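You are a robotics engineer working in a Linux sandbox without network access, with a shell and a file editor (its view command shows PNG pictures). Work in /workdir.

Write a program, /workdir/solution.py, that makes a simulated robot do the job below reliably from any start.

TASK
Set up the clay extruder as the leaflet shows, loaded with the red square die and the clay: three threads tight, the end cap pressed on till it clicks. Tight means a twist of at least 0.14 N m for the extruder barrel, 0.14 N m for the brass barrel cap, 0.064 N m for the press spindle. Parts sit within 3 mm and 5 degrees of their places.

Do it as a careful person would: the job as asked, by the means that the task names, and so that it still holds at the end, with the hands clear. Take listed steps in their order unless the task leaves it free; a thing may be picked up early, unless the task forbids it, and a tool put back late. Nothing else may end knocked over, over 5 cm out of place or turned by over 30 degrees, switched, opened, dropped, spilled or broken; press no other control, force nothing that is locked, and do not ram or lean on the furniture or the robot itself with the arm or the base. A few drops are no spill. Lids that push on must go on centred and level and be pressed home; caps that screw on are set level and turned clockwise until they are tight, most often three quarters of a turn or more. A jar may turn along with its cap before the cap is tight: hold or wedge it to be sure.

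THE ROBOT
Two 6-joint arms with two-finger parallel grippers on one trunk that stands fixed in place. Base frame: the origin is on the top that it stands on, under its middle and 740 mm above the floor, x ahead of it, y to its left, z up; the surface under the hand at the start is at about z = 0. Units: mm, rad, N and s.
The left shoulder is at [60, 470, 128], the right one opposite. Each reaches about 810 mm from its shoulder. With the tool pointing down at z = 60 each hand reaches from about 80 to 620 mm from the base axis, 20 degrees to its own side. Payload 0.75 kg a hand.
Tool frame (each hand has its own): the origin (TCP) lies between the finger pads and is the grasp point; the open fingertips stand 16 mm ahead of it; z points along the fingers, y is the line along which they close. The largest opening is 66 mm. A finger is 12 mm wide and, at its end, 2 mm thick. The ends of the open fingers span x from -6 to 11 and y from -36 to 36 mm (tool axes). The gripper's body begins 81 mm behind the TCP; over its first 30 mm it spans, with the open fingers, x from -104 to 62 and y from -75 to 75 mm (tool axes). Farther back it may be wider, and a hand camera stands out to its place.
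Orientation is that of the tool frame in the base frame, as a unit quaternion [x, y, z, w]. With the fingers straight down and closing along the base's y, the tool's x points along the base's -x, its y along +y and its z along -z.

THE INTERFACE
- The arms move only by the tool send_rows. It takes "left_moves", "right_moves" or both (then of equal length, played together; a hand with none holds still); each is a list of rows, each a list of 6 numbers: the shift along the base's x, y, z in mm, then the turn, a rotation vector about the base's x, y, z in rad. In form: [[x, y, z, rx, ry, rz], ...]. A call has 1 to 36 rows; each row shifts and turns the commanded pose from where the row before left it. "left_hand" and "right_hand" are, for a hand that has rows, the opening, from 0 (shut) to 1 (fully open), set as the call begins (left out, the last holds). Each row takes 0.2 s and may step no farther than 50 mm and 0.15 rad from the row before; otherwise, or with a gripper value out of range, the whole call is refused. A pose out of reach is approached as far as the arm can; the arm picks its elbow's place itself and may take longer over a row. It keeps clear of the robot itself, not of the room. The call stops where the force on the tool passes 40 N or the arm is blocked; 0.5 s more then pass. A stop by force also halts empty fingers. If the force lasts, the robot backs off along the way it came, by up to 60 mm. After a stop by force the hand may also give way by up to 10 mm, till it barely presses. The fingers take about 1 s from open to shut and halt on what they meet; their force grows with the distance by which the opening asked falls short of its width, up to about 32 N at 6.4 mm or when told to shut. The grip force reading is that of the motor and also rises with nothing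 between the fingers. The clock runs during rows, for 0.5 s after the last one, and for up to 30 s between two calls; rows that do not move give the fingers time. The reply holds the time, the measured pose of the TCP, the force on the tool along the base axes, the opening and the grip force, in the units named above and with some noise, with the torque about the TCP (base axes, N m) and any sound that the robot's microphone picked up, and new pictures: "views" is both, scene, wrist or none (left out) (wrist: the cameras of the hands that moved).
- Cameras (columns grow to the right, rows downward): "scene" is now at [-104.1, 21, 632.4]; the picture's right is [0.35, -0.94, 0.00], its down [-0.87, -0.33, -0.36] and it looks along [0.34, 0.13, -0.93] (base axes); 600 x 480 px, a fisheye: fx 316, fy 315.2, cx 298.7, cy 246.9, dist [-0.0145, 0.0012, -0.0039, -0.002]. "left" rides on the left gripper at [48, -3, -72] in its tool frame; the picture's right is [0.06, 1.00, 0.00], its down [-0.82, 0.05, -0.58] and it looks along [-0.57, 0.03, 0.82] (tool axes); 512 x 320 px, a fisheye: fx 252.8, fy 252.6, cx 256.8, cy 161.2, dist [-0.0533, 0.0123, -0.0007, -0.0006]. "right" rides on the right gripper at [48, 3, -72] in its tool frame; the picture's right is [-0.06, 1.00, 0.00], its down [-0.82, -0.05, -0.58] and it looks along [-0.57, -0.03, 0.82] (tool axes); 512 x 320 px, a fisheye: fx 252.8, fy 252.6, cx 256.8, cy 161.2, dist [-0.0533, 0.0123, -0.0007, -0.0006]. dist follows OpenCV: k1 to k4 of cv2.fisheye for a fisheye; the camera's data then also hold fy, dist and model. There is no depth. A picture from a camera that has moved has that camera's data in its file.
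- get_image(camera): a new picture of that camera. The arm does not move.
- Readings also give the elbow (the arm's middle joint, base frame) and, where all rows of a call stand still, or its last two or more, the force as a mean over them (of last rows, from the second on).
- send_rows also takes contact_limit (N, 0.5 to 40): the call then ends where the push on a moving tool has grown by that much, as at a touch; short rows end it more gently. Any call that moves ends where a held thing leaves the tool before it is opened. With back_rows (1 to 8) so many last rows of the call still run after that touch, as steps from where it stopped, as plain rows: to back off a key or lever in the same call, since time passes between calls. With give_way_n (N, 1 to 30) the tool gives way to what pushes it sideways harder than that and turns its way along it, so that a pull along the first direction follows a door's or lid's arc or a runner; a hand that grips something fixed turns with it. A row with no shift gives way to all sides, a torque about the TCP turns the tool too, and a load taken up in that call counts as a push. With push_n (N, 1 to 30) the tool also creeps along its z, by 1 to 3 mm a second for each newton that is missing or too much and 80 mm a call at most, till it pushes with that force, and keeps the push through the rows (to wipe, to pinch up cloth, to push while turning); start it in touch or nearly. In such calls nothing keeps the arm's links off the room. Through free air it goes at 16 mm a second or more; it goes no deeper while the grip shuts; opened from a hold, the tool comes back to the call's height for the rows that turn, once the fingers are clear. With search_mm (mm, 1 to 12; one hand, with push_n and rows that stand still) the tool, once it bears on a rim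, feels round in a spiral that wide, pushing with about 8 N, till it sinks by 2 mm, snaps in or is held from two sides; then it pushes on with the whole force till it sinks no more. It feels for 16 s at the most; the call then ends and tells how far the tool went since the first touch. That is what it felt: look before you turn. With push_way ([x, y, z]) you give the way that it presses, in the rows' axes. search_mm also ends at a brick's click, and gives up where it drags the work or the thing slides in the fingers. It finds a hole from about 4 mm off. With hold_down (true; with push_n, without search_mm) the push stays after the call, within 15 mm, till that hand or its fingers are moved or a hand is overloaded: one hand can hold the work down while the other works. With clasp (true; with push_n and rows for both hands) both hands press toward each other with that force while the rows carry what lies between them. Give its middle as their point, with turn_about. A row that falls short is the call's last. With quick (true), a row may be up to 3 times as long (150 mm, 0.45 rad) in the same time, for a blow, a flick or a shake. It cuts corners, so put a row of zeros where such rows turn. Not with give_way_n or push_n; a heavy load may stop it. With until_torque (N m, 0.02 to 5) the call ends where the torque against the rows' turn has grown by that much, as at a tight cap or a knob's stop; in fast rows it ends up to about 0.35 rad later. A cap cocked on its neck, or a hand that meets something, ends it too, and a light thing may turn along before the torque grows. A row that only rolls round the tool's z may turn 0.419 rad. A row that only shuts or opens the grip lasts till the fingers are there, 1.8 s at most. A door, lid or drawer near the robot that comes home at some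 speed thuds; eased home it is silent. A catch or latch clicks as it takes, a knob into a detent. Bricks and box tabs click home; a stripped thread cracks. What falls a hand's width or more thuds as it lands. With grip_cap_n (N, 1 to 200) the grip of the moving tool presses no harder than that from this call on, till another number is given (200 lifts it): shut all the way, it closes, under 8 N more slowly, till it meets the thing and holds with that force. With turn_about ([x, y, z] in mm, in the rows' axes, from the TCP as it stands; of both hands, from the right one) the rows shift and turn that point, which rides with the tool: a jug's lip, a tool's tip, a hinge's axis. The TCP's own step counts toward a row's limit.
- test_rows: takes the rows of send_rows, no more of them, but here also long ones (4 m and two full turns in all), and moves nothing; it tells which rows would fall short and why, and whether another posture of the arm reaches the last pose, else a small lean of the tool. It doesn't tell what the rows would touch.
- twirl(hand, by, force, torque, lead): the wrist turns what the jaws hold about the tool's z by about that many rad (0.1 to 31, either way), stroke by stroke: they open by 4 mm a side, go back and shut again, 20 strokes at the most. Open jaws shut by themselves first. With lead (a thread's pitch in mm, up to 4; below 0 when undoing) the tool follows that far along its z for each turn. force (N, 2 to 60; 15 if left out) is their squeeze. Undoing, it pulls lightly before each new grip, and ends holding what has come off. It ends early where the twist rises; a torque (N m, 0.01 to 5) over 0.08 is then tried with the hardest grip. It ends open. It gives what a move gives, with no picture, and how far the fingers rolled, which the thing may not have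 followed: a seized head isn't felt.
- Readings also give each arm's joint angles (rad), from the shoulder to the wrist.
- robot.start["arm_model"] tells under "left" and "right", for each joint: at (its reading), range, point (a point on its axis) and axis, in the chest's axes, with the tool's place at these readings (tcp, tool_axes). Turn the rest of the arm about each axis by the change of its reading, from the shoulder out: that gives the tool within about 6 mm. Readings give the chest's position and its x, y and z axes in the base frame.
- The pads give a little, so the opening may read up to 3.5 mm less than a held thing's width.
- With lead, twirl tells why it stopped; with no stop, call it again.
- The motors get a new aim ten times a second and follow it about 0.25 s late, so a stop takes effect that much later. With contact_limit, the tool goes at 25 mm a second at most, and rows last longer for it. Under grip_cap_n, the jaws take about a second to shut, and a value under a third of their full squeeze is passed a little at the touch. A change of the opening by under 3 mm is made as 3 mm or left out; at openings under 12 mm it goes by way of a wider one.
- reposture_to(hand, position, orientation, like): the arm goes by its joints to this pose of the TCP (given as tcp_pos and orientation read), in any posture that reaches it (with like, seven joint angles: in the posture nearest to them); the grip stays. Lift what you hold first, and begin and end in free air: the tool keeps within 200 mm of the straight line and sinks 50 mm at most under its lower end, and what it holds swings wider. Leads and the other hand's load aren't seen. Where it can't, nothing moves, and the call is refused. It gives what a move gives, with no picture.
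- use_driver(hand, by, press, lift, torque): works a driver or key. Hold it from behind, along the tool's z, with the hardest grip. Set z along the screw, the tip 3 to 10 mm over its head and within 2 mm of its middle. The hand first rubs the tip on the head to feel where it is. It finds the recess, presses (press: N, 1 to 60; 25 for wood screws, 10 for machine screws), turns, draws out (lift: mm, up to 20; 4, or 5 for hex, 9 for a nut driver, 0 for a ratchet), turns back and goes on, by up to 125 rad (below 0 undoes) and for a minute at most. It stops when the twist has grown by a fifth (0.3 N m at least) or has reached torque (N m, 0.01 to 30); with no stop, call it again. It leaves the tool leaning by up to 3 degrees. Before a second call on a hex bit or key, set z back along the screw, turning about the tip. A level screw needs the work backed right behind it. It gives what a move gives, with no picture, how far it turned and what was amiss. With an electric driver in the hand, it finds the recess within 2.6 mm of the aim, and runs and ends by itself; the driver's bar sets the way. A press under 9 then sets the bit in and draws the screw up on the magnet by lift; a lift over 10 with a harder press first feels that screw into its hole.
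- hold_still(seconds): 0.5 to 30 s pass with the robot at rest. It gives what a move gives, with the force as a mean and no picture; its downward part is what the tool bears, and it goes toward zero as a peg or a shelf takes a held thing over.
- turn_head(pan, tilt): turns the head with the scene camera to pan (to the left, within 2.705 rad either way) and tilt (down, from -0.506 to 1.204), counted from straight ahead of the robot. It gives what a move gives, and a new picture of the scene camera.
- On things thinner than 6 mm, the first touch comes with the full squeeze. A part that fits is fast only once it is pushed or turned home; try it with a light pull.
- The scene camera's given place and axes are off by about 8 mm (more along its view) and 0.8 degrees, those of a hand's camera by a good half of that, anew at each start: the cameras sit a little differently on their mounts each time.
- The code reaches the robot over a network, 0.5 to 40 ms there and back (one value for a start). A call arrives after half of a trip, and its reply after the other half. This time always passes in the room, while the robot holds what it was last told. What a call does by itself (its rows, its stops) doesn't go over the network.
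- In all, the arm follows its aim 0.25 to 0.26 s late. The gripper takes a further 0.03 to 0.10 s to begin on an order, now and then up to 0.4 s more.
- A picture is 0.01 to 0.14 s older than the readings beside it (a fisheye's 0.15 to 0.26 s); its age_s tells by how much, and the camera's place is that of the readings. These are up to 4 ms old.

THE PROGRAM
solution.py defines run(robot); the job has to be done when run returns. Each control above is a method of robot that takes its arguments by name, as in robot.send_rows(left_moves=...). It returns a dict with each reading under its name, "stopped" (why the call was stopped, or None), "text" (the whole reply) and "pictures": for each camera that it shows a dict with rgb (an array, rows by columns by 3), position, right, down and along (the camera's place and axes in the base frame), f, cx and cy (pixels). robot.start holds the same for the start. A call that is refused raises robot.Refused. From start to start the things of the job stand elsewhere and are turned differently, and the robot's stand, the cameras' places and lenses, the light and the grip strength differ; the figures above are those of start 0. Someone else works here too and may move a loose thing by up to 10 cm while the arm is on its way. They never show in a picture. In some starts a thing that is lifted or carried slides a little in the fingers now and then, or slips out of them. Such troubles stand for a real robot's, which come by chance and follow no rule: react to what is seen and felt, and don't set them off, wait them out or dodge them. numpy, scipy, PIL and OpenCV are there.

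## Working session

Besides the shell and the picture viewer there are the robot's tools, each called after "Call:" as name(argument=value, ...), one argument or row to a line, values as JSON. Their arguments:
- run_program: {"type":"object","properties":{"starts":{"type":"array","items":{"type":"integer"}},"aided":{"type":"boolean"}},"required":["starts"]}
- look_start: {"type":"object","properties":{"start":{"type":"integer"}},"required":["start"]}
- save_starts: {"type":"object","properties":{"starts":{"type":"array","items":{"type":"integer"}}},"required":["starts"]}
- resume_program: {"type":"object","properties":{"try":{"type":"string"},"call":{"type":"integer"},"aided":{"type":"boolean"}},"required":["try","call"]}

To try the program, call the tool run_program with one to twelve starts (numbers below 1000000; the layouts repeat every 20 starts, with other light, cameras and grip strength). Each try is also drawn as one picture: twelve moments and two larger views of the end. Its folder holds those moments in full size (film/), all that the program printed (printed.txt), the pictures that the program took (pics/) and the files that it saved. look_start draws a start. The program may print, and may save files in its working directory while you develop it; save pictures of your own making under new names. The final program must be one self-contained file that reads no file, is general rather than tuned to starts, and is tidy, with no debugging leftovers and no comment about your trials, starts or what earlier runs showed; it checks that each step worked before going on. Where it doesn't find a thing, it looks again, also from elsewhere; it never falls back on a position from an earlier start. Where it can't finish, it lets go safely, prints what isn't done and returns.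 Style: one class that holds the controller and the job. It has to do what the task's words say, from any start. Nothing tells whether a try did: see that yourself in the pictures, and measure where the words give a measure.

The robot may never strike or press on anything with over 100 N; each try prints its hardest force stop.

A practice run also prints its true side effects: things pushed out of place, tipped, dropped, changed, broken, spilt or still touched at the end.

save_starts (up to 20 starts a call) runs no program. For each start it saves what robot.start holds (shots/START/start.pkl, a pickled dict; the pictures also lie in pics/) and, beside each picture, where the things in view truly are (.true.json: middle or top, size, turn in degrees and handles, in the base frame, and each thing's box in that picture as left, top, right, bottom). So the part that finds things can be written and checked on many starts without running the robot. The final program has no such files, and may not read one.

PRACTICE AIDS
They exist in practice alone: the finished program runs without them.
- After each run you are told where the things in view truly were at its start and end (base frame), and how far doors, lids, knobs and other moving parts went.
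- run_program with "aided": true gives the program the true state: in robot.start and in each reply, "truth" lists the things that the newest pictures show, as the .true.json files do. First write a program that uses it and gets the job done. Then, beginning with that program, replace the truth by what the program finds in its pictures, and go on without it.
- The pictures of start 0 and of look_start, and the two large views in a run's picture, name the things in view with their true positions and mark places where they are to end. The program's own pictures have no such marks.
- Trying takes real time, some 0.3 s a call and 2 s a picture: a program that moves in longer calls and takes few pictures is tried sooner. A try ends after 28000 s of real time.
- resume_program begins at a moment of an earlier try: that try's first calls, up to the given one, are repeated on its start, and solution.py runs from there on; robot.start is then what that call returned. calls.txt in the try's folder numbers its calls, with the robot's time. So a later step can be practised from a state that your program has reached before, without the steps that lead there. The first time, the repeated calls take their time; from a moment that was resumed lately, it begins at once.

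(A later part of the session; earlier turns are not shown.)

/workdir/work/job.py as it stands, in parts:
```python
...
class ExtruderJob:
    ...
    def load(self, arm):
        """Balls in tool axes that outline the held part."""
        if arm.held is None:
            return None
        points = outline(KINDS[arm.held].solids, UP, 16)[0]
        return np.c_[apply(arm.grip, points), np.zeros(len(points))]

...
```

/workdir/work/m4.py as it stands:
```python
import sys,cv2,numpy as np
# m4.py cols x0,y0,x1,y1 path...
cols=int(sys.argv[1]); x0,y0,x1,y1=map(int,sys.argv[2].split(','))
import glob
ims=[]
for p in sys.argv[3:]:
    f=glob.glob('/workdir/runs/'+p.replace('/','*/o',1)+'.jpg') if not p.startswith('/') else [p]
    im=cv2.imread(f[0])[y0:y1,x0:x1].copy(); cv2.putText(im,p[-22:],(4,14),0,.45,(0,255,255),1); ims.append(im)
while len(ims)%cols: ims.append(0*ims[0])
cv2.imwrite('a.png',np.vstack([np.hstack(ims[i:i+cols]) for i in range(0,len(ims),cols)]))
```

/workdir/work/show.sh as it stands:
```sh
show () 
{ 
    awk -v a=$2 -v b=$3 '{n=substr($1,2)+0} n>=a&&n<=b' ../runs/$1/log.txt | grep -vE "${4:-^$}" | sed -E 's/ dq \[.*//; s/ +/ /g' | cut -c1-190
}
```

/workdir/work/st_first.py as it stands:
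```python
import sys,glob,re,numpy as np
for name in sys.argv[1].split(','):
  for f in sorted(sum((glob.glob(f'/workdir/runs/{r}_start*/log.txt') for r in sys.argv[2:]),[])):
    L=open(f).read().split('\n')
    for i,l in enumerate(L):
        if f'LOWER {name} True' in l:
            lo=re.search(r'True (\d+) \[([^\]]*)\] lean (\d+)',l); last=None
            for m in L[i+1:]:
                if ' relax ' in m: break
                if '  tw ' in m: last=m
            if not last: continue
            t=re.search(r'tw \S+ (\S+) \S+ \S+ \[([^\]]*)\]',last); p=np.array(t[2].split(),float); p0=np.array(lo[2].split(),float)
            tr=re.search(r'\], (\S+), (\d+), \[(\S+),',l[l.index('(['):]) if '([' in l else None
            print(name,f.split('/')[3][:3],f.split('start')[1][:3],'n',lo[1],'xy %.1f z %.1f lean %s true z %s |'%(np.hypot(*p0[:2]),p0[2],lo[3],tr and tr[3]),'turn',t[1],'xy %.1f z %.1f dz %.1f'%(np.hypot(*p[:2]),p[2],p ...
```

```bash
cd /workdir/work; python st_first.py barrel,cap 031 032 | awk '{printf "%s %s/%s/%s t%s>%s %s; ", substr($1,1,1),$7,$9,$11,$14,$17,$23} END{print ""}' | fold -w 220; . ./show.sh; show 032_start130 56 84 "go . (relax|travel)" | cut -c1-150 | head -40
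```

```text
b 0.9/66.4/0 t66.0>0.278 -0.4; b 0.5/65.2/1 t66.0>0.486 -0.3; b 0.8/66.4/0 t66.0>0.667 -0.7; b 0.6/66.2/0 t66.0>0.653 -0.7; b 0.6/66.0/0 t66.0>0.236 -0.2; b 0.7/66.1/0 t66.0>0.653 -0.9; b 0.6/65.7/0 t66.0>0.333 -0.3; b 0
.8/66.4/1 t66.0>0.667 -1.4; b 0.6/66.9/0 t66.0>0.653 -0.9; b 0.5/66.7/0 t66.0>0.667 -1.3; b 0.4/65.0/0 t66.0>0.639 -1.2; b 0.2/64.6/1 t66.0>0.653 0.0; b 0.6/66.8/0 t66.0>0.25 -1.0; b 0.7/66.8/0 t66.0>0.292 -0.2; b 0.5/65
.3/1 t66.0>0.667 -1.1; b 0.4/67.7/1 t66.0>0.597 -1.5; b 0.1/65.8/1 t66.0>0.653 -1.2; b 0.1/65.7/0 t66.0>0.611 -0.8; b 0.4/65.6/1 t66.0>0.236 0.0; b 1.2/66.0/0 t66.0>0.653 -0.7; b 0.8/66.6/0 t66.0>0.333 -0.6; b 0.9/66.4/0
 t66.0>0.667 -1.1; c 3.0/142.0/0 t145.0>0.347 -0.7; c 0.4/144.9/0 t145.0>0.667 -0.9; c 0.7/145.4/0 t145.0>0.667 -1.3; c 0.2/146.4/1 t145.0>0.347 -1.8; c 0.3/145.2/0 t145.0>0.542 -0.9; c 0.2/144.6/0 t145.0>0.514 0.0; c 0.
6/145.1/0 t145.0>0.667 -1.0; c 0.9/145.1/1 t145.0>0.653 -1.2; c 1.0/145.7/0 t145.0>0.347 -2.3; c 2.0/143.6/0 t145.0>0.347 -0.5; c 0.6/144.9/0 t145.0>0.667 -0.8; c 0.6/144.8/0 t145.0>0.306 -0.7; c 0.6/145.5/1 t145.0>0.667
 -0.9; c 0.7/145.0/1 t145.0>0.403 -0.9; c 0.7/147.0/1 t145.0>0.333 -1.3; c 0.4/145.0/0 t145.0>0.556 -0.8; c 0.7/145.2/0 t145.0>0.653 -1.0; c 0.1/146.1/1 t145.0>0.222 -1.2; 
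[56] go l settle 3 at [158.4 -14.8 19.3] err [-1.2 0.7 -0. ]
[57] go l settle 1 at [163.6 -18.2 21.1] err [ 3.7 -2.7 0.1]
[58] go l settle 1 at [161.9 -16.3 19.2] err [ 2.1 -1. -0.4]
[59] go l settle 3 at [160.2 -13.7 18.9] err [ 0.3 1.7 -0.3]
[60] TOOK end cap left aside at [159.2 -13. 0. ] tilt 0.01 F[1.5 1.4 6.9] T[0.16, -0.04, -0.02] open 19.0 grip 23.5 ([172.0, -19.0, 8.0], -99.0, 0, [0
[61] go l rise 5 at [162.1 -13. 42. ] err [-2.2 0.2 -2.1]
[63] fit 63_1 <genexpr> found 0.20 merit 0.13 moved [0.8 0.6 0.6] [-0. 0. 0.]
[63] fit 63_2 <genexpr> found 0.31 merit 0.16 moved [0.9 1.3 0.9] [ 4. 1. -0.]
[63] SETBACK the end cap is not seen in the fingers < advance advance set_aside carry check_grip check_grip
[66] fit 66_1 <genexpr> found 0.33 merit 0.19 moved [0.6 0.6 0.4] [-0. 0. -0.1]
[66] fit 66_2 <genexpr> found 0.33 merit 0.17 moved [0.9 1.5 1.2] [4.7 1.4 0.1]
[66] SETBACK the end cap is not seen in the fingers < take_stock free_hand set_aside carry check_grip check_grip
[69] fit 69_1 <genexpr> found 0.28 merit 0.14 moved [0.6 0.5 0.5] [-0. 0. -0.]
[69] fit 69_2 <genexpr> found 0.30 merit 0.20 moved [1. 1.6 0.4] [6.5 1.9 0.2]
[69] SETBACK the end cap is not seen in the fingers < take_stock free_hand set_aside carry check_grip check_grip
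[72] fit 72_1 <genexpr> found 0.33 merit 0.16 moved [0.6 0.4 0.4] [-0. 0. 0.1]
[72] fit 72_2 <genexpr> found 0.30 merit 0.18 moved [1.2 0.9 0.1] [2.2 0.9 0.1]
[72] SETBACK the end cap is not seen in the fingers < take_stock free_hand set_aside carry check_grip check_grip
[75] fit 75_1 <genexpr> found 0.26 merit 0.13 moved [0.8 0.5 0.4] [-0. 0. -0.]
[75] fit 75_2 <genexpr> found 0.45 merit 0.24 moved [0.8 1.9 1.3] [8.8 2.8 0.3]
[75] SLID end cap [0.8 1.8 1. ] [8.8 2.8 0.3] ([171.0, 133.0, 49.0], -99.0, 0, [41.0, 56.0])
[75] GRIP end cap est-true [-10.6 7.3 -0.7] lean 9.2 true 0 at [-183.9 103.5 40.6]
[75] fit 75_3 sight_stand found 0.68 merit 0.55 moved [-0.8 -0.7 -0.2] [ 0. 0. -0.2]
[76] go l carry 5 at [163.5 141.5 28.7] err [ 0.1 0.6 -1.2]
[77] fit 77_1 <genexpr> found 0.31 merit 0.22 moved [0.4 0.2 0.3] [-0. 0. 0.1]
[77] fit 77_2 <genexpr> found 0.71 merit 0.46 moved [3.1 0.8 1.8] [-8.1 -1.6 0.4]
[77] SLID end cap [ 3.4 -0.1 0.6] [-8.1 -1.6 0.4] ([170.0, 134.0, 18.0], -100.0, 9, [9.0, 28.0])
[77] GRIP end cap est-true [-6.9 7.7 0.5] lean 7.8 true 9 at [-180.5 102.7 10.8]
[77] fit 77_3 sight_stand found 0.66 merit 0.50 moved [-0.4 -0.4 0.3] [-0. -0.1 -0.1]
[78] go l settle 1 at [160.6 139.3 28.2] err [0.1 0.8 0.4]
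[79] fit 79_1 <genexpr> found 0.78 merit 0.57 moved [-0.1 0.7 1.1] [ 0.1 -0. 0. ]
[79] fit 79_2 <genexpr> found 0.77 merit 0.59 moved [0.1 0.7 0.9] [ 0.5 -0.4 0.1]
[79] GRIP end cap est-true [-6.9 8.6 0.3] lean 0.2 true 2 at [-183.7 102.6 10.5]
[79] fit 79_3 sight_stand found 0.67 merit 0.47 moved [-0.1 -0.1 -0.1] [ 0. -0. -0.]
[80] go l descend 12 at [159.9 137.4 18. ] err [-0.5 -1. 4.2]
[80] LOWER end cap True 1 [-184.5 100.9 0.2] lean 1 F[-1.4 5.4 17.3] T[0.16, 0.2, -0.05] open 19.0 grip 24.1 ([166.0, 130.0, 8.0], -99.0, 1, [0.0, 16.
[83] go l rise 5 at [160.1 137.3 53.9] err [-0.2 -0.1 -1.8]
```

```bash
cd /workdir/work; grep -E "^\[(4[6-9]|5[0-5])\]" ../runs/032_start130/log.txt | sed -E 's/ +/ /g' | cut -c1-150; ls ../runs/032_start130/ | grep -E "^o00(4[6-9]|5[0-9])" | tr '\n' ' '; python m4.py 3 340,140,700,460 $(ls ../runs/032_start130/ | grep -E "^o00(4[6-9]|5[0-9])_2" | tail -2 | sed -E 's/o(.*).jpg/032_start130\/\1/') 032_start130/0063_1 032_start130/0063_2 032_start130/0075_2 032_start130/0079_2
```

```text
[47] go l travel 2 at [158.8 -16.3 41.2] err [-0.7 -1.3 -1.7] dq [ 0 -10 12 -4 8 2]
[48] fit 48_1 sight_stand found 0.50 merit 0.42 moved [-0.5 0.2 -0.4] [-0. 0. 0.1]
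[48] fit 48_2 measure found 0.62 merit 0.45 moved [ 0.2 -0.5 0.5] [-0. 0.1 0. ]
[51] go l settle 1 at [159.7 -14.6 42.1] err [ 0.6 1. -0.8] dq [ 0 1 -5 4 -3 -5]
[52] go l take 4 at [159. -15.9 23.9] err [-0.9 -0.4 2. ] dq [-2 6 -3 0 -3 2]
[53] go l settle 1 at [158.6 -14.3 19.2] err [-0.2 0.7 -0.7] dq [ 0 0 -3 -1 -1 1]
[54] go l settle 3 at [158.6 -14.3 19.2] err [-1.2 1.1 0. ] dq [-1 -1 2 -3 9 1]
[55] go l settle 3 at [158.6 -14.6 19.3] err [-1.1 0.8 0.1] dq [-3 0 1 4 6 0]
o0048_1.jpg o0048_2.jpg 
```

View /workdir/work/a.png

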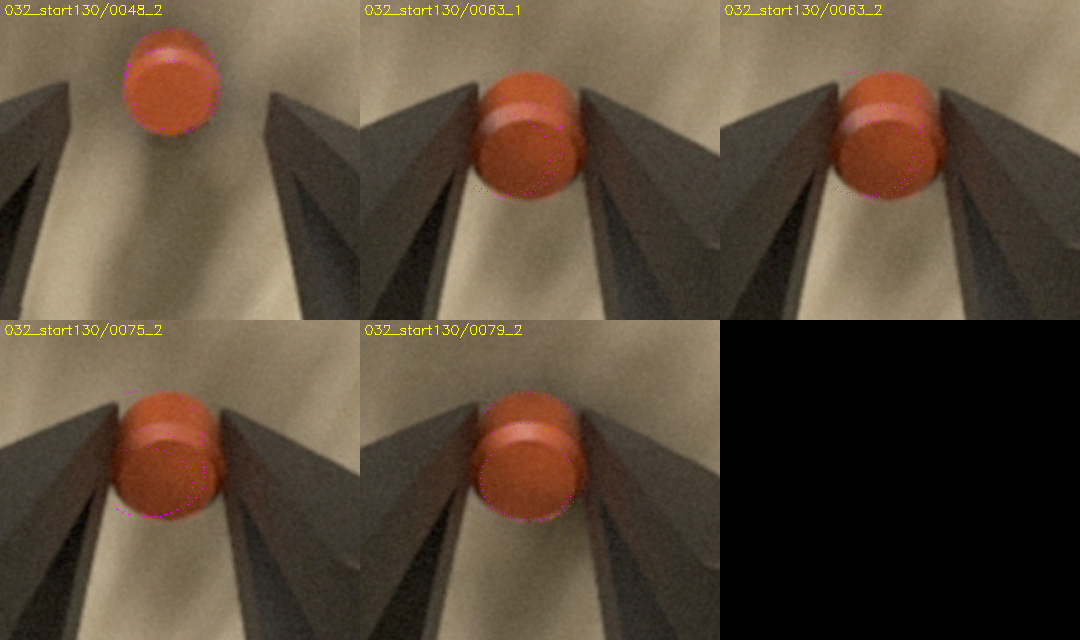

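```bash
cd /workdir/work; python - <<'EOF' 2>&1 | tail -20
import pickle,glob,cv2,numpy as np,os
st=pickle.load(open('/workdir/shots/0/start.pkl','rb')); print(np.round(st['arm_model']['left']['range'],2).tolist())
ims=[]
for s,n in ((122,136),(131,181),(129,435)):
    F=sorted(glob.glob(f'/workdir/runs/032_start{s}/pics/*scene*.png')); print(s,[os.path.basename(f) for f in F][:12])
    ims.append(cv2.imread(F[-2 if s!=122 else 5])[60:400,40:560])
cv2.imwrite('a.png',cv2.resize(np.vstack([np.hstack(ims[:2]),np.hstack([ims[2],0*ims[2]])]),None,fx=1.5,fy=1.5,interpolation=cv2.INTER_CUBIC))
EOF
```

```text
[[-3.05, 3.05], [-1.82, 1.22], [0.0, 0.0], [0.03, 3.11], [-3.05, 3.05], [-1.83, 2.2], [-3.05, 3.05]]
122 ['000_scene.png', '010_scene.png', '011_scene.png', '168_scene.png', '169_scene.png', '170_scene.png', '171_scene.png', '172_scene.png', '173_scene.png', '230_scene.png', '231_scene.png', '232_scene.png']
131 ['000_scene.png', '010_scene.png', '011_scene.png', '217_scene.png', '218_scene.png', '219_scene.png', '220_scene.png', '221_scene.png', '222_scene.png', '284_scene.png', '285_scene.png', '286_scene.png']
129 ['000_scene.png', '010_scene.png', '011_scene.png', '1037_scene.png', '1038_scene.png', '1095_scene.png', '1096_scene.png', '1153_scene.png', '1154_scene.png', '490_scene.png', '491_scene.png', '512_scene.png']
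```

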